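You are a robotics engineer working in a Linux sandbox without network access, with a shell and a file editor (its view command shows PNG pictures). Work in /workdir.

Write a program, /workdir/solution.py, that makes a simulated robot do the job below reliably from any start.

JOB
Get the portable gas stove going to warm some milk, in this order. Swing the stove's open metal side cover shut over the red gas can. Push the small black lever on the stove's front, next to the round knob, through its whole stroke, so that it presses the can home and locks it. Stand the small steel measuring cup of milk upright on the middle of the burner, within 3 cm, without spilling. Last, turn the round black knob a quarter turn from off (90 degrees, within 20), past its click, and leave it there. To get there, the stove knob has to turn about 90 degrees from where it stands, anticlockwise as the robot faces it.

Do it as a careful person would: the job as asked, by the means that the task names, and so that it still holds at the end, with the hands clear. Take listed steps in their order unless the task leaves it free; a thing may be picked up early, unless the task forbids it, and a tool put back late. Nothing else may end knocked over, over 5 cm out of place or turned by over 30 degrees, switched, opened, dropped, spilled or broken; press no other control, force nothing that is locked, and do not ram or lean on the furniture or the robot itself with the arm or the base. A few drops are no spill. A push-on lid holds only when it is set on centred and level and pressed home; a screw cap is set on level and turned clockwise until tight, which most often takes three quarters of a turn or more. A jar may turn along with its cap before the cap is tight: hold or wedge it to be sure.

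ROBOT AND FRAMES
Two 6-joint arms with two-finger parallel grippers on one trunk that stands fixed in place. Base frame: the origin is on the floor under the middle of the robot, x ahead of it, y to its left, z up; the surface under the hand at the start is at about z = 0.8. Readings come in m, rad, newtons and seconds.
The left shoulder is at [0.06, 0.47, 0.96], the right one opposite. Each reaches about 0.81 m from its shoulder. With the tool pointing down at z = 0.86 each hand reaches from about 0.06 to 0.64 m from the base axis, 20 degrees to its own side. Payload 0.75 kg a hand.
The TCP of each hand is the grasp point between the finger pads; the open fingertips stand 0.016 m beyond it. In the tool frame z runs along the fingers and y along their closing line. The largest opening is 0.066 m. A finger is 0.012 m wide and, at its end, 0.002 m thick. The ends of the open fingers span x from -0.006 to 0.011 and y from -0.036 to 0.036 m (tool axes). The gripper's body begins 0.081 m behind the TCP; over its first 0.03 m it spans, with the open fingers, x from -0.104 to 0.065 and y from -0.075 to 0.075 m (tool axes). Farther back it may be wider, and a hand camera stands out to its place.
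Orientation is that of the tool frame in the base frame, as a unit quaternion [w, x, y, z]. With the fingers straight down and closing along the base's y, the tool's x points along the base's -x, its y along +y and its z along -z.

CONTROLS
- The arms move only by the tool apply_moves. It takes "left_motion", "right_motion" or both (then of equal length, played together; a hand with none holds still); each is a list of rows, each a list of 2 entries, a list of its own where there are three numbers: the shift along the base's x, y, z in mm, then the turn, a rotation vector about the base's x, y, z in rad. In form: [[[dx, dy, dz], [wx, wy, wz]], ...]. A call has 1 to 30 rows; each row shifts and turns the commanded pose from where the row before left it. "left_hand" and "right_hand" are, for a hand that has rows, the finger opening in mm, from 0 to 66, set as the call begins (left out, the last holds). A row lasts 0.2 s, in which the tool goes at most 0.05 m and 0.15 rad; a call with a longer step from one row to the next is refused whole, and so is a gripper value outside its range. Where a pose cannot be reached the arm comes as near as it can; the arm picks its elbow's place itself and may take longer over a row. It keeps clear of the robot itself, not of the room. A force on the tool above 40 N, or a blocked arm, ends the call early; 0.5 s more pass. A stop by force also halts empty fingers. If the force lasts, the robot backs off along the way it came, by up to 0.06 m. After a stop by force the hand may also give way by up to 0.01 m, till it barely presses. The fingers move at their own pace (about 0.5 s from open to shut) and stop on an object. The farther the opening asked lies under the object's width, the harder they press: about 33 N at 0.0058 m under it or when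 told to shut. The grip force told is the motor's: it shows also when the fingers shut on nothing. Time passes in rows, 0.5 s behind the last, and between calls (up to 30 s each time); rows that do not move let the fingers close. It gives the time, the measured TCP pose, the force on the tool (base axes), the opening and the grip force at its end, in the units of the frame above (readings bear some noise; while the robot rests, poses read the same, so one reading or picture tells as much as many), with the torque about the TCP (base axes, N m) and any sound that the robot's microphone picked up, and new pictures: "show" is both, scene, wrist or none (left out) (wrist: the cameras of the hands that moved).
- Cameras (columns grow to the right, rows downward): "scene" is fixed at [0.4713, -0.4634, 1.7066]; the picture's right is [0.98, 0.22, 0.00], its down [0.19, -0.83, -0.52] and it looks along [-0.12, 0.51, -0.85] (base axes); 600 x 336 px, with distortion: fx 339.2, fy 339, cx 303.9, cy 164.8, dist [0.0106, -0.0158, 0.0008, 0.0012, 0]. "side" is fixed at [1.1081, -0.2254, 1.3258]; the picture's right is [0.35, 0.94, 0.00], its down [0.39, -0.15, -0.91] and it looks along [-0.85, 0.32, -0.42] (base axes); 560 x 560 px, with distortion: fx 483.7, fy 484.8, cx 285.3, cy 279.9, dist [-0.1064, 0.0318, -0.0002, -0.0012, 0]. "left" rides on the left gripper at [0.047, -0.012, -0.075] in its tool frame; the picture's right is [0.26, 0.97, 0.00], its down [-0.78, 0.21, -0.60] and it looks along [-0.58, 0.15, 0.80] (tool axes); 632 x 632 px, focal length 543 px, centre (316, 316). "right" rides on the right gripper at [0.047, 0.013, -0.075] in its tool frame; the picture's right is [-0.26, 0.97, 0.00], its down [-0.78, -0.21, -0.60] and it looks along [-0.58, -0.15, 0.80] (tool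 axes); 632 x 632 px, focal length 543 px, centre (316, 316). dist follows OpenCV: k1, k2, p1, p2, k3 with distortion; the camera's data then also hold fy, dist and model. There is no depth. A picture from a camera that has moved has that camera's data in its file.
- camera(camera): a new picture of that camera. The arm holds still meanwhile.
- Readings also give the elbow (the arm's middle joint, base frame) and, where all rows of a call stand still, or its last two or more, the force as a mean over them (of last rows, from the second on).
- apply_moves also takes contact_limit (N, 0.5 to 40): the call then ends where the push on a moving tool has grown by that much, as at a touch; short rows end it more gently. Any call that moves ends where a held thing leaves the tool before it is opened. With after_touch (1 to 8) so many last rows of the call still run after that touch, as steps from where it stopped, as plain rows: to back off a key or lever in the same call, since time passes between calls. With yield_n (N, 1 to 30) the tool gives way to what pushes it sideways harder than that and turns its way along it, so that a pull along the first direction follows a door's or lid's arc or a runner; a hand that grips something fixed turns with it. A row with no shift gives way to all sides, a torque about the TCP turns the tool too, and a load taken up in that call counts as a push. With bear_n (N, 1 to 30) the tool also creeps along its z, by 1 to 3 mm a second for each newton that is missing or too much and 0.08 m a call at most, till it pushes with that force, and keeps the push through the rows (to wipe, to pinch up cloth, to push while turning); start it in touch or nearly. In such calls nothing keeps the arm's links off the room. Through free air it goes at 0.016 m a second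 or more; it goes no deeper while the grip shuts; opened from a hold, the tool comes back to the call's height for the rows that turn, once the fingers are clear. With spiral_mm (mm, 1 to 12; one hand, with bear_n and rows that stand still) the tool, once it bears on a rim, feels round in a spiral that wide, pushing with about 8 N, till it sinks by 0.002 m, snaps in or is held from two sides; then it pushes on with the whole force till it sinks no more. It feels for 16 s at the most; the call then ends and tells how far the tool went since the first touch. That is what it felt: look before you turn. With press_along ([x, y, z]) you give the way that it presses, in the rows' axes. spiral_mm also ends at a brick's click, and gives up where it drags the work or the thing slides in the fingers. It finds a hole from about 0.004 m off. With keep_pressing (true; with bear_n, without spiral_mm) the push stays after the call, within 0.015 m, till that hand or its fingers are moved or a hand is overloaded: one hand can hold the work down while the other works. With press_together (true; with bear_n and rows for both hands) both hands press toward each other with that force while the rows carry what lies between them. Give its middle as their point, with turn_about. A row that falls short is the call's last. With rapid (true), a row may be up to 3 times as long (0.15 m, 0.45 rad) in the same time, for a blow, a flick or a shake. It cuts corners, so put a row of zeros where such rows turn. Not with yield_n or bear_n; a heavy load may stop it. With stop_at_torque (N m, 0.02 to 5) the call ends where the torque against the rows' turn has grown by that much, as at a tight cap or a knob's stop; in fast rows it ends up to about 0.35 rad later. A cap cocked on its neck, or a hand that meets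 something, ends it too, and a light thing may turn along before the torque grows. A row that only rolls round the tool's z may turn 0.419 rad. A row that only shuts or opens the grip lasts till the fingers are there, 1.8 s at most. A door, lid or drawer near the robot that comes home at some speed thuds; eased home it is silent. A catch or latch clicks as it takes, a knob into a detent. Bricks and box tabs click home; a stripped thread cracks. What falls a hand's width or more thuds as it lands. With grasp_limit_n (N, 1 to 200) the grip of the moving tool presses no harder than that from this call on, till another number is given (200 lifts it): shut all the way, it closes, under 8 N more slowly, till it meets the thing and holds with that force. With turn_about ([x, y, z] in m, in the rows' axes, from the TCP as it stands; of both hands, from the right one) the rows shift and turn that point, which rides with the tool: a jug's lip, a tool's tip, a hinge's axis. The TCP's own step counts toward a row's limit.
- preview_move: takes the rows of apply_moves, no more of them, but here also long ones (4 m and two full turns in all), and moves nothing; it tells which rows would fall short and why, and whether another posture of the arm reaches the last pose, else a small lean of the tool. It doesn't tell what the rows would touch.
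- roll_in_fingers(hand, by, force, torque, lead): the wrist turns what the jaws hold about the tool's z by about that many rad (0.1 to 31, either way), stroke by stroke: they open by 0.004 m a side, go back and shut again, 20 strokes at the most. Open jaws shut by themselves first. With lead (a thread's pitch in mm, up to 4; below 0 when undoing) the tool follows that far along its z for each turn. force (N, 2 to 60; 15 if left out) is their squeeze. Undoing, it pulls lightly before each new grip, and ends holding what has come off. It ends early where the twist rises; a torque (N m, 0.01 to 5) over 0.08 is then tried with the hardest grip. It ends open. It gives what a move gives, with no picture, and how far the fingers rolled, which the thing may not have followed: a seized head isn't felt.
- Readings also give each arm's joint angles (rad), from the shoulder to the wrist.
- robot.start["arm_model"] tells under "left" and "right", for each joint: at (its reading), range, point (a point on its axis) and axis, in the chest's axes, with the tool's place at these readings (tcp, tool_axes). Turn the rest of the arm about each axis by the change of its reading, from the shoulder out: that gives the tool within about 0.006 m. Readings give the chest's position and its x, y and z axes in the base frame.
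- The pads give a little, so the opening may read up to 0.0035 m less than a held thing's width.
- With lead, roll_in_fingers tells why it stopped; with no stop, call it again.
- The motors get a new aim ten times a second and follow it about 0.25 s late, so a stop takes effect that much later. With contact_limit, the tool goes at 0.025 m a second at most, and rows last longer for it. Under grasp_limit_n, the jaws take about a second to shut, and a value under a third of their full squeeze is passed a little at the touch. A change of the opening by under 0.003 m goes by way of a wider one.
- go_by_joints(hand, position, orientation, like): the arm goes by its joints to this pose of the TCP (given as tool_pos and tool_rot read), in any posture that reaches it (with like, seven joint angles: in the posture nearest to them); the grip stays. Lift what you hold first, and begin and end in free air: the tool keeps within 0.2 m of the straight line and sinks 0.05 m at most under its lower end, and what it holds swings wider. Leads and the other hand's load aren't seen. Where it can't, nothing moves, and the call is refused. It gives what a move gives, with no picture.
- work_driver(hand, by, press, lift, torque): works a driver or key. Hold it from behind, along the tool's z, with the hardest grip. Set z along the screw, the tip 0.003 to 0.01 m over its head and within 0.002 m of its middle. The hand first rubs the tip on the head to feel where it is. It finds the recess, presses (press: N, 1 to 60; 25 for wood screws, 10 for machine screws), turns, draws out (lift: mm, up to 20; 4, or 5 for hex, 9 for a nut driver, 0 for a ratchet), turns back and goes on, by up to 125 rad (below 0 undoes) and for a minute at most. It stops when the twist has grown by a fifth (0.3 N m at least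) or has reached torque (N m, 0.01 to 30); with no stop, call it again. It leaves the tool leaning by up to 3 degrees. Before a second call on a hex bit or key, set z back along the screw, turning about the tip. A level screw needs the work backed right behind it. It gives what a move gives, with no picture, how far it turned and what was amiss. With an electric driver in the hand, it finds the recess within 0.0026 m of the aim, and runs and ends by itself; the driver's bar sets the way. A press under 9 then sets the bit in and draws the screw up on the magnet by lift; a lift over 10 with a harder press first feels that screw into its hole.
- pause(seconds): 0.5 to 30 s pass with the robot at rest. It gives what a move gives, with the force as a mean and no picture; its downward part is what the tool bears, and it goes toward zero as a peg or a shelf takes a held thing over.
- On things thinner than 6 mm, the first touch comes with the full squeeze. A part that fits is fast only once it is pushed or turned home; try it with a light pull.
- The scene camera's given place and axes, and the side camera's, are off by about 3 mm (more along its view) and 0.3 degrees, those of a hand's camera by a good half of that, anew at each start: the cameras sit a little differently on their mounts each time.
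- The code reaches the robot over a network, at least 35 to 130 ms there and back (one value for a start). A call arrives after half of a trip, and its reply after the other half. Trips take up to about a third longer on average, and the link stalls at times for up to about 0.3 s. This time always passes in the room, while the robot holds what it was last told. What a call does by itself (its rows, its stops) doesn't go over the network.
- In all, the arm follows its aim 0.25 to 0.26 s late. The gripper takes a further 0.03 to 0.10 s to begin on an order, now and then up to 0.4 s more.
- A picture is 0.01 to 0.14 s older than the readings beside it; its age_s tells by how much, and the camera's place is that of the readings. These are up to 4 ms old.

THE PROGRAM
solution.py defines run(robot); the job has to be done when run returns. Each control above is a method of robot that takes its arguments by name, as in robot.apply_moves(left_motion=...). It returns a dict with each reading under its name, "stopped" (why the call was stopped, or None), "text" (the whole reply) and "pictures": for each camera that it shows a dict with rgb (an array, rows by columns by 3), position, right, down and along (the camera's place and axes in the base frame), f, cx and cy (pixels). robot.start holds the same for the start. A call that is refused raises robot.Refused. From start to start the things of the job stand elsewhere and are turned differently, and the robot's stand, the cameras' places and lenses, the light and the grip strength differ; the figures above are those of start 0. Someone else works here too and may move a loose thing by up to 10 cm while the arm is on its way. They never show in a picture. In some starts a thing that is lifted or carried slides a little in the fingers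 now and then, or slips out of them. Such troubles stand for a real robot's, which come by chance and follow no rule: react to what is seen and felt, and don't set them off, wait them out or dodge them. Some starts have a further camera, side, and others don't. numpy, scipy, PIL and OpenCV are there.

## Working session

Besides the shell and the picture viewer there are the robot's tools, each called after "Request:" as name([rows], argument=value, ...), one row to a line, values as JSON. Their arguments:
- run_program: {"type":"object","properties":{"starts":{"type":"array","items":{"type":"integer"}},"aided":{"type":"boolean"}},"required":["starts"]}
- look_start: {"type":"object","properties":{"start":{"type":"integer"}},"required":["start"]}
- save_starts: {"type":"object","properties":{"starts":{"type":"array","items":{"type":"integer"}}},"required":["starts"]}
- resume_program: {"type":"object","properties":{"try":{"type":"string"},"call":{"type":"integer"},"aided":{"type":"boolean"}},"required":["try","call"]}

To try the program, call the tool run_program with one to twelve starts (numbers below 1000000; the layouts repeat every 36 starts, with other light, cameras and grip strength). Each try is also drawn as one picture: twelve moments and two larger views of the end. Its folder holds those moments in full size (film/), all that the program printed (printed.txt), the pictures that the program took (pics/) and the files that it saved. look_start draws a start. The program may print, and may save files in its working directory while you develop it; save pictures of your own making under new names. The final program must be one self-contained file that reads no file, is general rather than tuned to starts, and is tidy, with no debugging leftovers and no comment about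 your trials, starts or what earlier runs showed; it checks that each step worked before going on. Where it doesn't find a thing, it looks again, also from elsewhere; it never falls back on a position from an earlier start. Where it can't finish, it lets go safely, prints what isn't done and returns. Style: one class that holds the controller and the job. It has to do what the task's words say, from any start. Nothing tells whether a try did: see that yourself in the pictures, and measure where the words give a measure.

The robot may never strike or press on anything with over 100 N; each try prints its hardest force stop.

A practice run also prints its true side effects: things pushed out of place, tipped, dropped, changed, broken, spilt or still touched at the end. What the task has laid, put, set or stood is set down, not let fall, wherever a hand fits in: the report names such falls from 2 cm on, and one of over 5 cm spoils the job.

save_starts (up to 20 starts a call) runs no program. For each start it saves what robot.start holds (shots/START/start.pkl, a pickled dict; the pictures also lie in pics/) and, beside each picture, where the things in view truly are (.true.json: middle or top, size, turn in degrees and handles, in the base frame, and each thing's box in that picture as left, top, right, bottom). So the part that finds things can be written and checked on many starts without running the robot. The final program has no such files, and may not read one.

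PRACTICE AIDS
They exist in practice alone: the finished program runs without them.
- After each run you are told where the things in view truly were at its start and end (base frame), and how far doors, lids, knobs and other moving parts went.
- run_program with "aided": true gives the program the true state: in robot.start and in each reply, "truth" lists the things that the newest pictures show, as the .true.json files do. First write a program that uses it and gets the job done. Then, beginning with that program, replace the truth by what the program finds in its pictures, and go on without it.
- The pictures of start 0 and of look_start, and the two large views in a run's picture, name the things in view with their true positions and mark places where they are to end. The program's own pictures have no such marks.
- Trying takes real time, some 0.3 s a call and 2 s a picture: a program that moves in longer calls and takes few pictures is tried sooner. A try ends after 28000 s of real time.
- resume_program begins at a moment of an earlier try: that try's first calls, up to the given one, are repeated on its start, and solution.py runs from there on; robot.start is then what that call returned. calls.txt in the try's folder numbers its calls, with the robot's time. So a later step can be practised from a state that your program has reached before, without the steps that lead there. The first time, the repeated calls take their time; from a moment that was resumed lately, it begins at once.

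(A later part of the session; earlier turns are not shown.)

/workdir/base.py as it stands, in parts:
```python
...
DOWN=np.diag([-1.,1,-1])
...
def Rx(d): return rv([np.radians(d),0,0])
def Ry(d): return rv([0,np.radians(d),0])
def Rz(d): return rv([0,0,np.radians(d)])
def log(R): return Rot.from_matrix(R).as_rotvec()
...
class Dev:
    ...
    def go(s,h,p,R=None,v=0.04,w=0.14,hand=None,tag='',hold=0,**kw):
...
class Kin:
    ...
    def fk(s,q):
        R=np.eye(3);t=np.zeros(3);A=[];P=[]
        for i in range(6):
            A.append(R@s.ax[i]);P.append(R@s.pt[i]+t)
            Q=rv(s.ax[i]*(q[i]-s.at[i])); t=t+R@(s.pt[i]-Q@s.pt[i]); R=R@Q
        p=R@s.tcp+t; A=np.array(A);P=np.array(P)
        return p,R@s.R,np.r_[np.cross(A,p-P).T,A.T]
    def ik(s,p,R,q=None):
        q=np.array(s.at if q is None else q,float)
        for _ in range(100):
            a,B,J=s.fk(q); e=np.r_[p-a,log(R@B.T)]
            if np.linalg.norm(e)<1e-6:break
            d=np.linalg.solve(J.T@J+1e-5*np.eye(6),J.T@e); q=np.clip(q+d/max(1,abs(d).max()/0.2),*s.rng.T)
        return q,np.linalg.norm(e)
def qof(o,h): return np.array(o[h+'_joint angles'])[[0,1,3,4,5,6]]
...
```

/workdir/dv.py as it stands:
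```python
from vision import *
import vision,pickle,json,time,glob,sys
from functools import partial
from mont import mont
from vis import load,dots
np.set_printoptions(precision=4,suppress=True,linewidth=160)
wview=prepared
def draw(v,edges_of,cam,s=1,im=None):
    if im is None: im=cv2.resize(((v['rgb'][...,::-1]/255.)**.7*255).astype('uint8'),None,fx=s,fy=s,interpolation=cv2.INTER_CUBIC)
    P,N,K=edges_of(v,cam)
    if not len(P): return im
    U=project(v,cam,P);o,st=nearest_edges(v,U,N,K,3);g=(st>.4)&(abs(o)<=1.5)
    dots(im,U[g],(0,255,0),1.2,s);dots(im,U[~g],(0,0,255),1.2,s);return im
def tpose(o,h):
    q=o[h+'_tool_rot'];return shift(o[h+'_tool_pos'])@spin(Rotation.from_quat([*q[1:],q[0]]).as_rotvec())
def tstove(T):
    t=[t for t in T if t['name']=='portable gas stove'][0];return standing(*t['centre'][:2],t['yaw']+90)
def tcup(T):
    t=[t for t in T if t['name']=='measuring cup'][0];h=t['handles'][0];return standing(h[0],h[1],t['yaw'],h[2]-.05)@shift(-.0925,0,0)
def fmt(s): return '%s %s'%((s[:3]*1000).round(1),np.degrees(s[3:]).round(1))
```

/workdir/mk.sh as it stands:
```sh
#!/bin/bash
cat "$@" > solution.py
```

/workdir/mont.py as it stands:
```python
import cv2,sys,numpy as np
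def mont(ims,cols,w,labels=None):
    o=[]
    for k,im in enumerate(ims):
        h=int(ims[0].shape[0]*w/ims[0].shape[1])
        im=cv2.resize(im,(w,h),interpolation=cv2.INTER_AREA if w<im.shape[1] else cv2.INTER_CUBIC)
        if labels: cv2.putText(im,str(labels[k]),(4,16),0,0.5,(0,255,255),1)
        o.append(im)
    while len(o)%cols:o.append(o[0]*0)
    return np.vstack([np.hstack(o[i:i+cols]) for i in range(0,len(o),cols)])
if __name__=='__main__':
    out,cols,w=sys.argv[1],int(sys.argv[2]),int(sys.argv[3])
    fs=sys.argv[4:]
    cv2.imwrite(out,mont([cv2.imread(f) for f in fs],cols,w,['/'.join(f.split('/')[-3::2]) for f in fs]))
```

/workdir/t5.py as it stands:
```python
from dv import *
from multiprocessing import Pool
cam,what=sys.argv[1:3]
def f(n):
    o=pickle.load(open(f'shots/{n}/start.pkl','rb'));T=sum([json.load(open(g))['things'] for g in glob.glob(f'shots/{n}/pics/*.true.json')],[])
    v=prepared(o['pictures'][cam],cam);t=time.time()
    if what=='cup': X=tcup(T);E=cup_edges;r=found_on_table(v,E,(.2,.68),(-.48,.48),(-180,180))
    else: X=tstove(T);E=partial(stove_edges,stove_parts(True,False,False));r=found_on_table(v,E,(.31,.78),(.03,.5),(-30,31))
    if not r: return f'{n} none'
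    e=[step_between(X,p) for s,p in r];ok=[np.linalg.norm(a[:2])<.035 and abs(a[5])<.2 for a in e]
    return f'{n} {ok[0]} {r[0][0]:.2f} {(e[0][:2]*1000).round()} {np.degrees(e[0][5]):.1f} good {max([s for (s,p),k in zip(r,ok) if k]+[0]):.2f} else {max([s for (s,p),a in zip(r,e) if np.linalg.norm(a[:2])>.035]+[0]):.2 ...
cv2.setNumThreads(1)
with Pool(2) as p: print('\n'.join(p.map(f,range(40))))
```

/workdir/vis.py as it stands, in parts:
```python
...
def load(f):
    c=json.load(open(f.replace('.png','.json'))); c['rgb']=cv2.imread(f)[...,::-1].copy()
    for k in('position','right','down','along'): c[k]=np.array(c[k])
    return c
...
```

```bash
cd /workdir && export OMP_NUM_THREADS=1 OPENBLAS_NUM_THREADS=1; for a in "side cup" "side stove" "left stove" "right cup"; do echo $a; python3 t5.py $a | sed 's/ good /g/; s/ else /e/; s/True/T/; s/False/FALSE/' | paste - - - ; done
```

```text
< truncated: earlier output is in /tmp/bash_jobs.1000/c857b176e7e5/stdout >
2 t13	16 T 0.70 [ 2. -1.] -0.4g0.70e0.00 t14	17 FALSE 0.59 [3. 5.] 101.2g0.58e0.58 t14
18 FALSE 0.56 [ 0. -1.] -27.4g0.56e0.00 t14	19 T 0.74 [-6.  4.] 0.4g0.74e0.00 t12	20 T 0.77 [ 0. -9.] 0.0g0.77e0.00 t13
21 FALSE 0.71 [-0. -2.] 108.1g0.70e0.56 t11	22 T 0.72 [ 2. -4.] -0.2g0.72e0.00 t14	23 T 0.68 [1. 4.] 0.1g0.68e0.00 t14
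24 T 0.67 [4. 5.] -0.3g0.67e0.00 t13	25 T 0.78 [ 1. -3.] 0.3g0.78e0.00 t13	26 T 0.68 [-2. -3.] 0.0g0.68e0.00 t11
27 T 0.57 [4. 6.] -0.1g0.57e0.52 t14	28 T 0.78 [  1. -11.] -0.4g0.78e0.59 t12	29 T 0.71 [ 1. -4.] 0.0g0.71e0.00 t14
30 T 0.80 [-0. -4.] 0.6g0.80e0.00 t14	31 T 0.68 [5. 4.] -0.0g0.68e0.00 t11	32 T 0.76 [ 1. -7.] 0.2g0.76e0.00 t14
33 T 0.70 [-1.  3.] -0.2g0.70e0.00 t14	34 T 0.75 [-4. -0.] -0.3g0.75e0.45 t12	35 T 0.76 [ 7. -1.] -0.1g0.76e0.52 t11
36 T 0.74 [-0. -2.] -0.1g0.74e0.00 t12	37 T 0.71 [-2.  2.] 0.4g0.71e0.00 t12	38 FALSE 0.62 [ 4. 13.] 111.2g0.58e0.46 t11
39 T 0.71 [ 3. -6.] 0.2g0.71e0.00 t13		
side stove
0 T 0.55 [ 0. -2.] -0.1g0.55e0.16 t7	1 T 0.52 [-2.  2.] -0.3g0.52e0.27 t6	2 T 0.45 [ 0. -5.] -0.3g0.45e0.22 t7
3 T 0.56 [-4.  6.] -0.9g0.56e0.22 t5	4 T 0.54 [1. 1.] 0.2g0.54e0.15 t7	5 T 0.62 [3. 5.] 0.3g0.62e0.16 t6
6 T 0.50 [-4. -3.] -0.1g0.50e0.15 t7	7 T 0.57 [-0. -6.] -0.6g0.57e0.25 t5	8 T 0.59 [-6.  2.] -0.0g0.59e0.18 t7
9 T 0.49 [-3. -3.] -0.9g0.49e0.23 t8	10 T 0.59 [2. 3.] -0.3g0.59e0.39 t7	11 T 0.58 [-4.  0.] 0.7g0.58e0.16 t6
12 T 0.51 [-5.  7.] -0.9g0.51e0.24 t8	13 T 0.59 [ 2. -2.] -0.5g0.59e0.26 t7	14 T 0.56 [-7. -3.] -0.3g0.56e0.24 t5
15 T 0.44 [-12. -25.] -0.2g0.44e0.29 t5	16 T 0.56 [0. 1.] -0.8g0.56e0.19 t5	17 T 0.50 [4. 9.] -0.5g0.50e0.28 t6
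18 T 0.59 [ 2. -6.] -1.9g0.59e0.44 t6	19 T 0.56 [-8. 11.] -1.0g0.56e0.21 t5	20 T 0.49 [  0. -12.] -0.4g0.49e0.21 t6
21 T 0.62 [-2.  2.] -0.2g0.62e0.24 t7	22 T 0.61 [-1. -2.] -0.4g0.61e0.26 t6	23 T 0.57 [ 1. 12.] -0.3g0.57e0.44 t5
24 T 0.67 [ 4. 10.] -0.8g0.67e0.23 t5	25 T 0.48 [-0. -3.] -0.7g0.48e0.23 t8	26 T 0.59 [-3. -1.] -0.8g0.59e0.23 t4
27 T 0.50 [ 5. 19.] -0.3g0.50e0.32 t6	28 T 0.52 [ -0. -16.] -0.4g0.52e0.32 t5	29 T 0.50 [-1. -3.] -0.7g0.50e0.21 t6
30 T 0.53 [ 1. -2.] -1.0g0.53e0.28 t7	31 T 0.59 [5. 6.] -1.1g0.59e0.20 t5	32 T 0.50 [ 1. -5.] -0.9g0.50e0.26 t7
33 T 0.64 [-1.  9.] -0.4g0.64e0.21 t6	34 T 0.53 [-0.  1.] 0.1g0.53e0.24 t6	35 T 0.63 [6. 2.] 0.7g0.63e0.18 t5
36 T 0.61 [-1.  1.] -0.8g0.61e0.26 t5	37 T 0.56 [-6. 11.] -0.6g0.56e0.25 t5	38 T 0.61 [ 4. 16.] -0.3g0.61e0.27 t5
39 T 0.49 [ 2. -6.] -0.6g0.49e0.24 t6		
left stove
0 T 0.59 [6. 8.] 1.7g0.59e0.12 t8	1 T 0.73 [ 1. -3.] -0.4g0.73e0.15 t7	2 T 0.66 [3. 2.] 4.3g0.66e0.13 t10
3 T 0.67 [-13.  13.] 1.7g0.67e0.32 t7	4 FALSE 0.69 [31. 28.] -0.2g0.00e0.69 t9	5 T 0.66 [-17. -13.] -1.4g0.66e0.00 t8
6 T 0.62 [ 6. -7.] -2.4g0.62e0.13 t9	7 T 0.70 [-7. 15.] 0.1g0.70e0.31 t8	8 T 0.57 [-14.  -9.] -1.6g0.57e0.10 t9
9 T 0.63 [-3. 24.] 3.7g0.63e0.23 t9	10 FALSE 0.71 [-30. -21.] -0.3g0.54e0.71 t8	11 T 0.67 [6. 8.] 0.7g0.67e0.12 t10
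12 T 0.56 [ 14. -21.] -5.1g0.56e0.34 t9	13 T 0.61 [ 2. 27.] -0.6g0.61e0.32 t10	14 T 0.61 [7. 1.] 0.4g0.61e0.10 t8
15 T 0.62 [-10.  22.] 3.8g0.62e0.23 t10	16 FALSE 0.67 [-36. -21.] -1.5g0.43e0.67 t9	17 T 0.70 [-10.   1.] -7.4g0.70e0.08 t7
18 T 0.62 [-6. -8.] 1.3g0.62e0.11 t9	19 T 0.67 [-25.  -4.] 3.0g0.67e0.20 t10	20 T 0.71 [17. 17.] 2.3g0.71e0.39 t9
21 T 0.66 [-14.  -7.] 2.4g0.66e0.00 t9	22 T 0.68 [-3. -9.] -1.2g0.68e0.09 t8	23 T 0.70 [7. 6.] 4.4g0.70e0.10 t8
24 T 0.61 [ 1. 15.] 1.1g0.61e0.00 t9	25 T 0.72 [-0.  4.] 0.7g0.72e0.16 t7	26 T 0.73 [ 10. -20.] -3.1g0.73e0.48 t8
27 T 0.71 [1. 3.] -0.3g0.71e0.00 t9	28 T 0.62 [-7.  2.] 1.0g0.62e0.11 t8	29 T 0.75 [ -9. -13.] 1.0g0.75e0.11 t7
30 T 0.64 [15. -6.] -4.1g0.64e0.18 t10	31 T 0.70 [ 5. -1.] 2.2g0.70e0.09 t9	32 T 0.67 [-3.  9.] 5.0g0.67e0.23 t9
33 T 0.69 [-18. -14.] 3.8g0.69e0.24 t8	34 T 0.65 [-18.  16.] 0.7g0.65e0.12 t9	35 T 0.64 [ 7. 19.] 2.6g0.64e0.38 t8
36 T 0.61 [ 8. 10.] 1.6g0.61e0.25 t8	37 T 0.72 [ 1. -2.] -0.2g0.72e0.00 t8	38 T 0.69 [11.  6.] 4.5g0.69e0.10 t8
39 T 0.59 [-14.  16.] 1.9g0.59e0.22 t9		
right cup
Still running in the background as job /tmp/bash_jobs.1000/c857b176e7e5 (pid 2378).
```

```bash
cd /workdir && python3 - <<'E'
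from base import *
o=pickle.load(open('shots/0/start.pkl','rb'))
for h in('left','right'):
    for k,v in o['arm_model'][h].items(): print(h,k,v)
print(o.keys()); print(o['text'][:200]); print({k:(v if k!='rgb' else 0) for k,v in o['pictures']['left'].items()})
E
```

```text
left at [0.66026, -0.06877, 0.0, 1.505, 0.00244, 1.71618, 0.65781]
left range [[-3.05433, 3.05433], [-1.81514, 1.22173], [0.0, 0.0], [0.03491, 3.10669], [-3.05433, 3.05433], [-1.8326, 2.19911], [-3.05433, 3.05433]]
left point [[0.06, 0.47, -0.048], [0.06, 0.47, 0.0], [0.06, 0.47, 0.0], [0.0906, 0.4462, 0.3034], [0.2472, 0.3246, 0.3302], [0.3254, 0.2639, 0.3436], [0.3244, 0.2644, 0.2389]]
left axis [[0.0, 0.0, -1.0], [0.6133, 0.7898, 0.0], [0.0, 0.0, 0.0], [0.6133, 0.7898, 0.0], [-0.7827, 0.6078, -0.1341], [0.6136, 0.7896, -0.0024], [0.01, -0.0048, 0.9999]]
left slides [False, False, False, False, False, False, False]
left tcp [0.3235, 0.2648, 0.1439]
left tool_axes [[-1.0, 0.002, 0.0093], [0.0021, 1.0, 0.0047], [-0.0092, 0.0048, -0.9999]]
right at [1.10287, 0.70843, 0.0, 0.42586, 0.00122, 2.02161, 1.10078]
right range [[-3.05433, 3.05433], [-1.81514, 1.22173], [0.0, 0.0], [0.03491, 3.10669], [-3.05433, 3.05433], [-1.8326, 2.19911], [-3.05433, 3.05433]]
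right point [[0.06, -0.47, -0.0481], [0.06, -0.47, 0.0], [0.06, -0.47, 0.0], [0.1684, -0.2554, 0.1891], [0.2502, -0.0937, 0.2736], [0.2911, -0.0128, 0.3159], [0.2903, -0.0141, 0.2112]]
right axis [[0.0, 0.0, 1.0], [-0.8925, 0.4511, 0.0], [0.0, 0.0, 0.0], [-0.8925, 0.4511, 0.0], [0.4088, 0.8088, 0.4228], [-0.8927, 0.4506, 0.001], [-0.0074, -0.0123, -0.9999]]
right slides [False, False, False, False, False, False, False]
right tcp [0.2897, -0.0153, 0.1162]
right tool_axes [[-1.0, -0.0017, 0.0066], [-0.0017, 0.9999, -0.0123], [-0.0066, -0.0123, -0.9999]]
dict_keys(['stopped', 'text', 'time', 'left_tool_pos', 'left_tool_rot', 'left_ft_force', 'left_moment', 'left_gripper_width', 'left_grasp_force', 'left_joint angles', 'left_elbow', 'right_tool_pos', 'right_tool_rot', 'right_ft_force', 'right_moment', 'right_gripper_width', 'right_grasp_force', 'right_joint angles', 'right_elbow', 'chest position', 'chest axes', 'pictures', 'arm_model'])
time: 0.0
left_tool_pos: [0.3234, 0.2649, 1.104]
left_tool_rot: [-0.004, 0.001, 1.0, 0.003]
left_ft_force: [0.0, -0.9, 0.7]
left_moment: [0.01, 0.0, -0.03]
left_gripper_width: 0.066
left_grasp_force: 
{'position': array([0.2767, 0.2516, 1.1799]), 'right': array([-0.2533,  0.9674,  0.0085]), 'down': array([0.782 , 0.1996, 0.5905]), 'along': array([ 0.5695,  0.1561, -0.807 ]), 'f': 542.9, 'cx': 316.0, 'cy': 316.0, 'age_s': 0.02, 'rgb': 0}
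```

```bash
cd /workdir && kill -- -$(cat /tmp/bash_jobs.1000/c857b176e7e5/pid); cat > e7.py <<'E'
def run(robot):
    import sys; sys.stdout=open('out.txt','w')
    d=Dev(robot); d.rep=lambda *a:None
    h='left';k=Kin(robot.start,h);rng=np.random.default_rng(0);out=[]
    for p,R in[([.36,.05,.93],DOWN),([.45,.3,1.08],Rz(-45)@DOWN),([.33,.17,.92],Rx(25)@Ry(-35)@DOWN)]:
        d.go(h,[.33,.2,1.1],DOWN);d.go(h,p,R)
        q,_=k.ik(np.array(p),R,qof(d.last,h))
        for s in[1]*5+[-1]*10+[1]*5+[0]:
            q=q+s*np.array([.008,.009,-.012,.02,.02,.02]);p,R,J=k.fk(q);o=d.go(h,p,R,hold=0 if s else 6)
            tau=J.T@np.r_[o[h+'_ft_force'],o[h+'_moment']]
            print(s,((q-qof(o,h))*1000).round(),tau.round(2),o[h+'_ft_force'])
        print()
    sys.stdout.flush()
E
./mk.sh base.py e7.py
```

```text
bash: kill: (-2378) - No such process
```

Request:
run_program(starts=[9,19], aided=true)

```text
start 9: the program ran to its end; ended at 64 s after 69 calls; force stops 0; side effects: none; picture: runs/009_start9/film.png
truly, at the start (base frame, m): gas can cover middle [0.608, 0.215, 0.929], turned to 108.0 degrees (shut 0.0, open 108.0); gas can lever middle [0.484, 0.217, 0.854], slid to 0.0001 (shut 0.0, open 0.024); measuring cup middle [0.478, -0.124, 0.826], turned -90.0 degrees; stove burner top [0.609, 0.291, 0.894], turned -90.0 degrees; stove knob middle [0.476, 0.149, 0.84], turned to 0.0 degrees (shut 0.0, open 170.0); portable gas stove middle [0.6, 0.25, 0.852], turned -90.0 degrees; utensil drawer middle [0.513, -0.134, 0.702], slid to 0.0 (shut 0.0, open 0.33); butane can middle [0.611, 0.147, 0.844], turned -90.0 degrees
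truly, at the end (base frame, m): gas can cover middle [0.608, 0.215, 0.929], turned to 108.0 degrees (shut 0.0, open 108.0); gas can lever middle [0.484, 0.217, 0.854], slid to 0.0001 (shut 0.0, open 0.024); measuring cup middle [0.478, -0.124, 0.826], turned -90.0 degrees; stove burner top [0.609, 0.291, 0.894], turned -90.0 degrees; stove knob middle [0.476, 0.149, 0.84], turned to 0.0 degrees (shut 0.0, open 170.0); butane can middle [0.611, 0.147, 0.844], turned -90.0 degrees; portable gas stove middle [0.6, 0.25, 0.852], turned -90.0 degrees; cutlery drawer middle [0.513, 0.325, 0.702], slid to 0.0 (shut 0.0, open 0.33); can pusher middle [0.682, 0.159, 0.835], slid to 0.0 (shut 0.0, open 0.006); utensil drawer middle [0.513, -0.134, 0.702], slid to 0.0 (shut 0.0, open 0.33)
truly, parts that move: gas can cover turns from 0 (shut) to 108 (open) degrees: 108 at the start, 108 to 108 on the way, 108 at the end; gas can lever slides from 0 (shut) to 24 (open) mm: 0.1 at the start, 0.1 to 0.1 on the way, 0.1 at the end; stove knob turns from 0 (shut) to 170 (open) degrees: 0 at the start, 0 to 0 on the way, 0 at the end; utensil drawer slides from 0 (shut) to 330 (open) mm: 0 at the start, 0 to 0 on the way, 0 at the end; can pusher slides from 0 (shut) to 6 (open) mm: 0 at the start, 0 to 0 on the way, 0 at the end; cutlery drawer slides from 0 (shut) to 330 (open) mm: 0 at the start, 0 to 0 on the way, 0 at the end

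start 19: the program ran to its end; ended at 66 s after 69 calls; force stops 0; side effects: none; picture: runs/009_start19/film.png
truly, at the start (base frame, m): gas can cover middle [0.558, 0.215, 0.929], turned to 108.0 degrees (shut 0.0, open 108.0); gas can lever middle [0.434, 0.217, 0.854], slid to 0.0001 (shut 0.0, open 0.024); measuring cup middle [0.479, -0.132, 0.826], turned -90.0 degrees; stove burner top [0.559, 0.291, 0.894], turned -90.0 degrees; stove knob middle [0.426, 0.149, 0.84], turned to 0.0 degrees (shut 0.0, open 170.0); portable gas stove middle [0.55, 0.25, 0.852], turned -90.0 degrees; butane can middle [0.561, 0.147, 0.844], turned -90.0 degrees; can pusher middle [0.632, 0.159, 0.835], slid to 0.0 (shut 0.0, open 0.006); utensil drawer middle [0.463, -0.134, 0.702], slid to 0.0 (shut 0.0, open 0.33)
truly, at the end (base frame, m): gas can cover middle [0.558, 0.215, 0.929], turned to 108.0 degrees (shut 0.0, open 108.0); gas can lever middle [0.434, 0.217, 0.854], slid to 0.0001 (shut 0.0, open 0.024); measuring cup middle [0.479, -0.132, 0.826], turned -90.0 degrees; stove burner top [0.559, 0.291, 0.894], turned -90.0 degrees; stove knob middle [0.426, 0.149, 0.84], turned to 0.0 degrees (shut 0.0, open 170.0); butane can middle [0.561, 0.147, 0.844], turned -90.0 degrees; portable gas stove middle [0.55, 0.25, 0.852], turned -90.0 degrees; can pusher middle [0.632, 0.159, 0.835], slid to 0.0 (shut 0.0, open 0.006); utensil drawer middle [0.463, -0.134, 0.702], slid to 0.0 (shut 0.0, open 0.33)
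truly, parts that move: gas can cover turns from 0 (shut) to 108 (open) degrees: 108 at the start, 108 to 108 on the way, 108 at the end; gas can lever slides from 0 (shut) to 24 (open) mm: 0.1 at the start, 0.1 to 0.1 on the way, 0.1 at the end; stove knob turns from 0 (shut) to 170 (open) degrees: 0 at the start, 0 to 0 on the way, 0 at the end; can pusher slides from 0 (shut) to 6 (open) mm: 0 at the start, 0 to 0 on the way, 0 at the end; utensil drawer slides from 0 (shut) to 330 (open) mm: 0 at the start, 0 to 0 on the way, 0 at the end
```

```bash
cd /workdir; tail -14 /tmp/bash_jobs.1000/c857b176e7e5/stdout | cut -c1-200; cat runs/009_start9/out.txt; head -22 runs/009_start19/out.txt
```

```text
0 FALSE 0.29 [89. 40.] -42.6g0.00e0.29 t4	1 T 0.79 [ 7. 20.] 2.9g0.79e0.00 t4	2 T 0.85 [  7. -23.] -0.2g0.85e0.30 t4
3 FALSE 0.24 [  90. -147.] -24.1g0.00e0.24 t4	4 T 0.79 [-10.  -3.] 0.9g0.79e0.00 t4	5 FALSE 0.26 [ 209. -402.] -90.9g0.00e0.26 t1
6 T 0.82 [2. 2.] 1.5g0.82e0.00 t4	7 T 0.80 [-10.  22.] 3.4g0.80e0.22 t4	8 T 0.78 [-11.  11.] 1.5g0.78e0.39 t4
9 T 0.78 [-4. -1.] 0.0g0.78e0.00 t4	10 FALSE 0.25 [203.  81.] -24.7g0.00e0.25 t4	11 FALSE 0.28 [ 128. -341.] 85.4g0.00e0.28 t1
12 T 0.79 [ 11. -23.] -0.5g0.79e0.00 t4	13 T 0.80 [-10. -13.] -2.0g0.80e0.00 t4	14 FALSE 0.32 [  83. -384.] 89.7g0.00e0.32 t1
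15 FALSE 0.26 [ 143. -478.] 90.2g0.00e0.26 t1	16 T 0.82 [-4.  4.] -2.3g0.82e0.45 t4	17 FALSE 0.38 [ 160. -403.] 89.8g0.00e0.38 t1
18 FALSE 0.30 [300.  33.] 123.4g0.00e0.30 t4	19 T 0.79 [13.  4.] 0.0g0.79e0.00 t4	20 FALSE 0.27 [ 130. -448.] -138.5g0.00e0.27 t1
21 FALSE 0.29 [ 213. -185.] 130.6g0.00e0.29 t4	22 FALSE 0.42 [  4. -26.] 116.1g0.00e0.26 t4	23 FALSE 0.47 [7. 3.] -132.3g0.00e0.26 t4
24 T 0.83 [-4.  6.] -5.6g0.83e0.23 t4	25 T 0.78 [ 9. -4.] 5.1g0.78e0.00 t4	26 FALSE 0.26 [ 250. -275.] -88.1g0.00e0.26 t1
27 FALSE 0.82 [-19. -35.] -3.0g0.00e0.82 t4	28 FALSE 0.30 [ 176. -337.] 120.4g0.00e0.30 t4	29 FALSE 0.29 [ 198. -394.] 91.4g0.00e0.29 t1
30 FALSE 0.45 [257. 270.] -72.7g0.00e0.45 t4	31 FALSE 0.24 [ 283. -312.] -77.5g0.00e0.24 t1	32 T 0.81 [ 4. 10.] 3.0g0.81e0.00 t4
33 T 0.83 [-1. 30.] 0.3g0.83e0.00 t4	34 FALSE 0.48 [-18. -12.] -98.8g0.00e0.28 t4	35 FALSE 0.27 [ 197. -444.] 74.1g0.00e0.27 t1
36 FALSE 0.56 [-8. -5.] 125.8g0.00e0.00 t4	37 T 0.80 [12. 15.] 2.0g0.80e0.00 t4	38 T 0.83 [  7. -25.] -0.4g0.83e0.27 t4
39 FALSE 0.36 [  98. -480.] 94.9g0.00e0.36 t1		
1 [  1.  16. -32.  11.  19.   3.] [ 0.13  1.88  5.51 -0.13  3.69 -0.05] [-11.8, 16.8, -3.2]
1 [ -0.  11. -27.  11.  11.  -3.] [ 0.26  1.39  4.82 -0.13  3.46 -0.07] [-10.6, 15.2, -2.0]
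1 [  1.  18. -37.   7.  21.   3.] [-0.09  1.48  5.36 -0.32  3.86 -0.03] [-11.3, 17.9, -2.2]
1 [  2.  17. -31.   9.  15.  -1.] [-0.26  2.17  5.67 -0.47  3.78 -0.04] [-10.7, 18.2, -3.6]
1 [ -0.  14. -26.  12.  10.  -1.] [ 0.2   1.62  5.47 -0.32  3.97 -0.05] [-11.4, 18.3, -2.3]
-1 [ -7.   5. -23.   4.  13. -10.] [ 0.13 -1.81 -3.02  0.3  -1.57  0.05] [5.0, -8.6, 3.6]
-1 [ -6.  -4. -25.   5.  16.  -6.] [ 0.5  -1.61 -4.21  0.43 -2.75  0.04] [7.6, -13.7, 2.8]
-1 [ -5. -13. -20.   3.  10.  -8.] [ 0.79 -1.57 -5.13  0.53 -3.57  0.05] [9.6, -17.3, 2.5]
-1 [ -6. -22. -15.   4.   7. -13.] [ 0.   -0.53 -5.    0.16 -3.96  0.04] [12.2, -17.8, 0.4]
-1 [ -4. -26. -16.   1.   8.  -6.] [-0.06 -0.31 -5.58  0.09 -4.58 -0.02] [14.4, -19.9, -0.2]
-1 [ -8. -28. -13.   7.   4. -12.] [ 0.36 -0.09 -4.55  0.2  -3.74  0.04] [11.5, -16.9, -0.3]
-1 [ -4. -27. -17.   3.   8.  -5.] [ 0.39 -0.39 -5.64  0.17 -4.52  0.08] [14.0, -19.9, 0.1]
-1 [ -3. -25. -19.  -1.   9.  -5.] [ 0.69  0.23 -4.56  0.31 -3.87  0.08] [11.8, -17.4, -0.9]
-1 [ -4. -25. -19.   1.   8.  -8.] [ 0.29  0.13 -5.43  0.06 -4.54  0.08] [14.8, -19.4, -0.8]
-1 [ -5. -27. -16.   4.   8.  -9.] [ 1.07 -0.07 -5.56  0.3  -4.48  0.04] [14.0, -20.1, -0.2]
1 [ -3. -17. -31.  14.  17.  -6.] [-0.53  2.86  1.27 -0.23 -0.51 -0.04] [1.7, -0.3, -6.2]
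1 [ -2.  -8. -35.   9.  18.  -5.] [-0.01  2.11  1.34 -0.06  0.04 -0.02] [-0.4, 0.6, -4.3]
1 [ -2.   1. -38.   8.  17.  -5.] [-0.34  1.71  2.53 -0.16  1.31 -0.03] [-3.6, 5.9, -3.1]
1 [  2.  10. -38.   9.  23.  -2.] [-0.2   1.94  4.69 -0.18  2.93 -0.04] [-9.3, 13.4, -3.5]
1 [ -0.  18. -36.   8.  19.   2.] [ 0.2   2.35  5.96 -0.04  3.86 -0.05] [-12.5, 17.0, -4.0]
0 [ -0.  16. -32.   6.  15.   1.] [-0.41  1.16  4.75 -0.3   3.41 -0.02] [-10.2, 15.7, -1.8]

1 [  9.  10. -15. -11.   5.   6.] [-0.1   1.68  5.18 -0.21  3.07  0.03] [-15.6, 7.3, -9.6]
1 [ 10.   8. -13.  -9.   6.   4.] [-0.21  1.4   4.81 -0.32  2.94 -0.04] [-14.8, 7.7, -8.8]
1 [ 11.   5.  -9. -10.   0.  10.] [ 0.01  1.18  4.9  -0.25  3.16  0.01] [-16.0, 7.9, -8.6]
1 [ 10.   7. -14. -11.   4.   5.] [-0.12  1.42  4.96 -0.42  3.09 -0.01] [-15.5, 8.4, -9.1]
1 [  9.  11. -21.  -8.  10.   3.] [ 0.08  1.11  4.77 -0.33  3.12  0.02] [-15.9, 8.3, -8.5]
-1 [  5.   2.  -7. -18.  -3.   0.] [ 0.29 -0.2   0.36  0.24  0.7   0.02] [-1.7, 0.1, 0.9]
-1 [  4.  -7.   3. -15.  -9.  -6.] [ 0.43 -1.79 -2.76  0.4  -0.98  0.03] [5.9, -4.1, 7.1]
-1 [  3. -16.  -1. -12.  -6.  -3.] [-0.27 -0.77 -4.12  0.1  -2.74  0.04] [14.3, -6.2, 7.0]
-1 [  4. -25.   3. -17.  -7.  -1.] [ 0.29 -0.81 -4.9   0.29 -3.35 -0.01] [16.6, -8.3, 7.9]
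-1 [  1. -31.   6. -12. -10.  -3.] [ 0.1  -0.52 -5.3   0.14 -3.81  0.01] [19.1, -8.6, 8.0]
-1 [  5. -28.   4. -17. -10.  -1.] [ 0.15 -0.48 -5.34  0.15 -3.89  0.02] [19.2, -8.4, 7.8]
-1 [  2. -30.   7. -14. -13.  -3.] [ 0.68 -0.51 -5.38  0.32 -3.88  0.01] [18.8, -9.2, 7.9]
-1 [  8. -25.  -2. -20.  -5.   7.] [ 0.67 -0.31 -4.69  0.26 -3.44  0.01] [16.7, -8.0, 6.7]
-1 [  5. -27.  -0. -17.  -8.   4.] [ 0.77 -0.79 -5.37  0.25 -3.73  0.04] [17.8, -8.4, 8.1]
-1 [  4. -27.   5. -18. -10.   1.] [ 0.69 -0.72 -5.49  0.15 -3.84 -0.  ] [18.6, -8.0, 8.2]
1 [ 12. -18.  -7. -14.  -1.  11.] [-0.27  2.11  1.61 -0.14 -0.12 -0.02] [-0.4, 0.9, -5.9]
1 [ 12.  -9. -12. -11.   2.  12.] [-0.44  1.66  1.22 -0.25 -0.13  0.01] [0.0, 1.1, -4.6]
1 [ 11.   0. -12. -10.   1.  13.] [-0.34  2.18  4.25 -0.18  2.01 -0.02] [-10.3, 5.0, -9.1]
1 [ 12.   7. -10. -13.   2.  13.] [-0.18  1.41  5.16 -0.13  3.24  0.  ] [-16.0, 7.1, -8.9]
1 [ 11.   9. -12. -10.  -1.   9.] [-0.18  1.63  5.16 -0.23  3.06 -0.03] [-15.5, 7.3, -9.5]
0 [ 10.   9. -10. -10.  -1.   9.] [-0.43  1.42  4.29 -0.28  2.51  0.02] [-12.5, 6.5, -8.0]

1 [ -5.  17. -27.  11.  10.  -0.] [-2.06  0.44  4.12  0.62  2.26 -0.1 ] [-3.9, 13.4, -0.2]
1 [ -4.  19. -29.   8.  13.   4.] [-1.73  0.24  4.04  0.72  2.3  -0.05] [-4.8, 13.3, 0.3]
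1 [ -7.  20. -28.  12.  10.  -9.] [-1.81  0.63  4.03  0.73  2.07 -0.05] [-3.9, 12.8, -0.8]
1 [ -6.  18. -25.  11.   7.  -1.] [-2.1  -0.16  3.7   0.33  2.31 -0.08] [-3.2, 13.6, 1.4]
1 [ -4.  18. -26.  10.   6.   1.] [-1.71  0.14  4.07  0.66  2.4  -0.06] [-4.6, 13.8, 0.8]
-1 [-11.   8. -14.   6.  -1.  -6.] [ 0.59 -1.08 -1.57 -0.29 -0.17  0.03] [0.4, -3.8, 3.1]
-1 [ -7.  -1. -11.  -2.  -0.  -2.] [ 1.34 -0.34 -3.14 -0.5  -1.64  0.06] [3.3, -10.3, 0.3]
-1 [ -8. -10.  -6.   1.  -5.  -4.] [ 1.33 -0.03 -3.15 -0.61 -1.82  0.04] [4.0, -10.7, -0.6]
-1 [ -9. -16. -11.   4.   1.  -9.] [ 2.25  0.88 -3.69 -0.35 -2.76  0.06] [4.5, -14.6, -3.4]
-1 [ -8. -18. -12.   1.   2.  -6.] [ 2.22  0.82 -3.97 -0.48 -2.9   0.08] [5.3, -15.2, -3.3]
-1 [ -7. -18. -10.  -1.   2.  -7.] [ 2.28  1.01 -3.68 -0.41 -2.8   0.05] [5.0, -14.7, -3.6]
-1 [ -6. -18. -10.  -0.   4.  -6.] [ 2.38  0.94 -3.97 -0.49 -2.95  0.08] [5.5, -15.4, -3.5]
-1 [ -7. -20. -12.   1.   5. -10.] [ 2.29  1.56 -3.08 -0.22 -2.69  0.06] [4.6, -13.9, -4.8]
-1 [ -7. -21.  -9.   1.   4.  -2.] [ 2.52  1.03 -3.56 -0.36 -2.72  0.07] [4.6, -14.5, -3.4]
-1 [ -4. -16.  -9.  -3.   5.  -3.] [ 2.41  0.77 -3.9  -0.57 -2.72  0.08] [5.4, -14.8, -2.7]
1 [ -1.  -7. -23.   5.  11.   3.] [-0.69  2.45  2.6   0.79  0.03 -0.09] [-0.5, 4.0, -6.5]
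1 [ -2.   4. -24.   9.  14.   2.] [-1.17  1.1   2.79  0.64  0.91 -0.06] [-2.1, 7.4, -2.8]
1 [ -3.  13. -22.   5.   8.   3.] [-1.74  0.54  3.71  0.69  1.88 -0.09] [-3.9, 11.5, -0.8]
1 [ -4.  17. -26.   9.  10.  -0.] [-2.23  0.38  3.83  0.55  2.11 -0.07] [-3.2, 12.7, -0.3]
1 [ -4.  17. -29.  13.  13.  -8.] [-1.71  0.27  3.76  0.68  2.05 -0.08] [-4.3, 12.3, 0.0]
0 [ -4.  15. -26.  12.   9. -10.] [-1.7   0.38  2.87  0.45  1.5  -0.01] [-2.2, 9.5, -0.6]

1 [ 22.  20. -22.   9.   6.  -2.] [-2.76  2.27  7.14 -1.25  4.96 -0.05] [-10.7, 25.1, -3.5]
1 [ 30.  27. -31.  18.  23.  11.] [-2.54  2.49  7.34 -1.27  5.04 -0.07] [-11.0, 25.6, -3.9]
1 [ 38.  36. -43.  38.  43.  31.] [-2.87  2.16  6.68 -1.42  4.66 -0.02] [-9.1, 24.5, -3.3]
1 [ 46.  43. -53.  58.  63.  51.] [-2.49  1.3   5.85 -1.29  4.43 -0.04] [-8.6, 23.1, -1.6]
1 [ 54.  52. -65.  78.  83.  71.] [-1.54  1.93  5.92 -1.01  4.19 -0.08] [-9.2, 21.4, -2.9]
-1 [ 46.  43. -51.  72.  77.  60.] [-2.26 -2.96 -3.32 -0.59 -1.21  0.04] [8.1, -4.7, 6.0]
-1 [ 36.  34. -50.  70.  78.  59.] [-1.56 -3.19 -4.22 -0.3  -1.91  0.06] [8.8, -8.2, 6.2]
-1 [ 26.  25. -59.  71.  87.  56.] [-0.65 -2.21 -5.    0.01 -3.12  0.09] [10.6, -13.9, 3.9]
-1 [ 24.  14. -55.  68.  85.  59.] [-0.16 -1.82 -5.62  0.18 -3.83  0.09] [12.1, -17.3, 3.0]
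-1 [ 26.   5. -54.  64.  86.  65.] [ 0.07 -1.37 -6.28  0.19 -4.66  0.08] [14.2, -20.4, 1.8]
-1 [ 27.  -2. -56.  65.  92.  61.] [-0.09 -0.52 -6.07  0.02 -4.86  0.05] [15.5, -20.9, 0.2]
-1 [ 26.  -2. -54.  60.  91.  57.] [-0.04 -0.96 -6.63  0.01 -5.04  0.08] [16.5, -21.8, 1.2]
-1 [ 28.  -4. -55.  56.  92.  59.] [ 0.16 -0.35 -5.19  0.09 -4.1   0.08] [13.4, -17.8, 0.2]
-1 [ 27.  -3. -56.  59.  98.  57.] [ 0.18 -0.83 -6.64 -0.06 -5.08  0.05] [16.8, -21.5, 1.0]
-1 [ 31.  -6. -53.  53.  99.  59.] [ 0.42 -0.36 -6.36  0.01 -5.02  0.08] [16.6, -21.4, 0.2]
1 [ 36.   4. -69.  59. 110.  65.] [ 0.09  1.84 -1.35 -0.12 -2.25 -0.06] [6.3, -7.8, -4.6]
1 [ 33.  15. -79.  67. 109.  61.] [ 0.    3.05  3.29 -0.01  1.12 -0.06] [-4.3, 5.7, -6.2]
1 [ 34.  24. -74.  64. 103.  69.] [-0.31  2.96  3.95 -0.17  1.73 -0.06] [-5.7, 8.7, -5.9]
1 [ 34.  33. -75.  68. 100.  68.] [-0.2   3.23  6.06 -0.16  3.47 -0.07] [-10.9, 15.7, -5.9]
1 [ 33.  42. -77.  67.  96.  72.] [ 0.65  3.12  6.66  0.13  4.09 -0.11] [-13.7, 17.4, -5.4]
0 [ 33.  42. -75.  66.  96.  72.] [-0.25  2.22  5.49 -0.21  3.53 -0.05] [-10.7, 16.0, -3.8]
```

```bash
cd /workdir; python3 - <<'E'
from dv import *
ims=[];lab=[]
for run in('004_start0','006_start0'):
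  L=pickle.load(open(f'runs/{run}/log.pkl','rb'))
  for i,o in enumerate(L):
    for h in('left','right'):
      if h in o['pictures'] and h+'_gripper_width' in o and .012<o[h+'_gripper_width']<.016: ims.append(o['pictures'][h]['rgb'][...,::-1]);lab.append(f'{run} {i} {h} {o["tag"]}')
print(lab)
cv2.imwrite('v/a.png',mont([ims[1],ims[-1]],2,632,[lab[1],lab[-1]]))
E
```

```text
['004_start0 12 right shut', '004_start0 13 right lift', '004_start0 14 right carry', '004_start0 15 right lower', '006_start0 0 left start', '006_start0 1 left ', '006_start0 6 left ', '006_start0 9 left ', '006_start0 14 left ']
```

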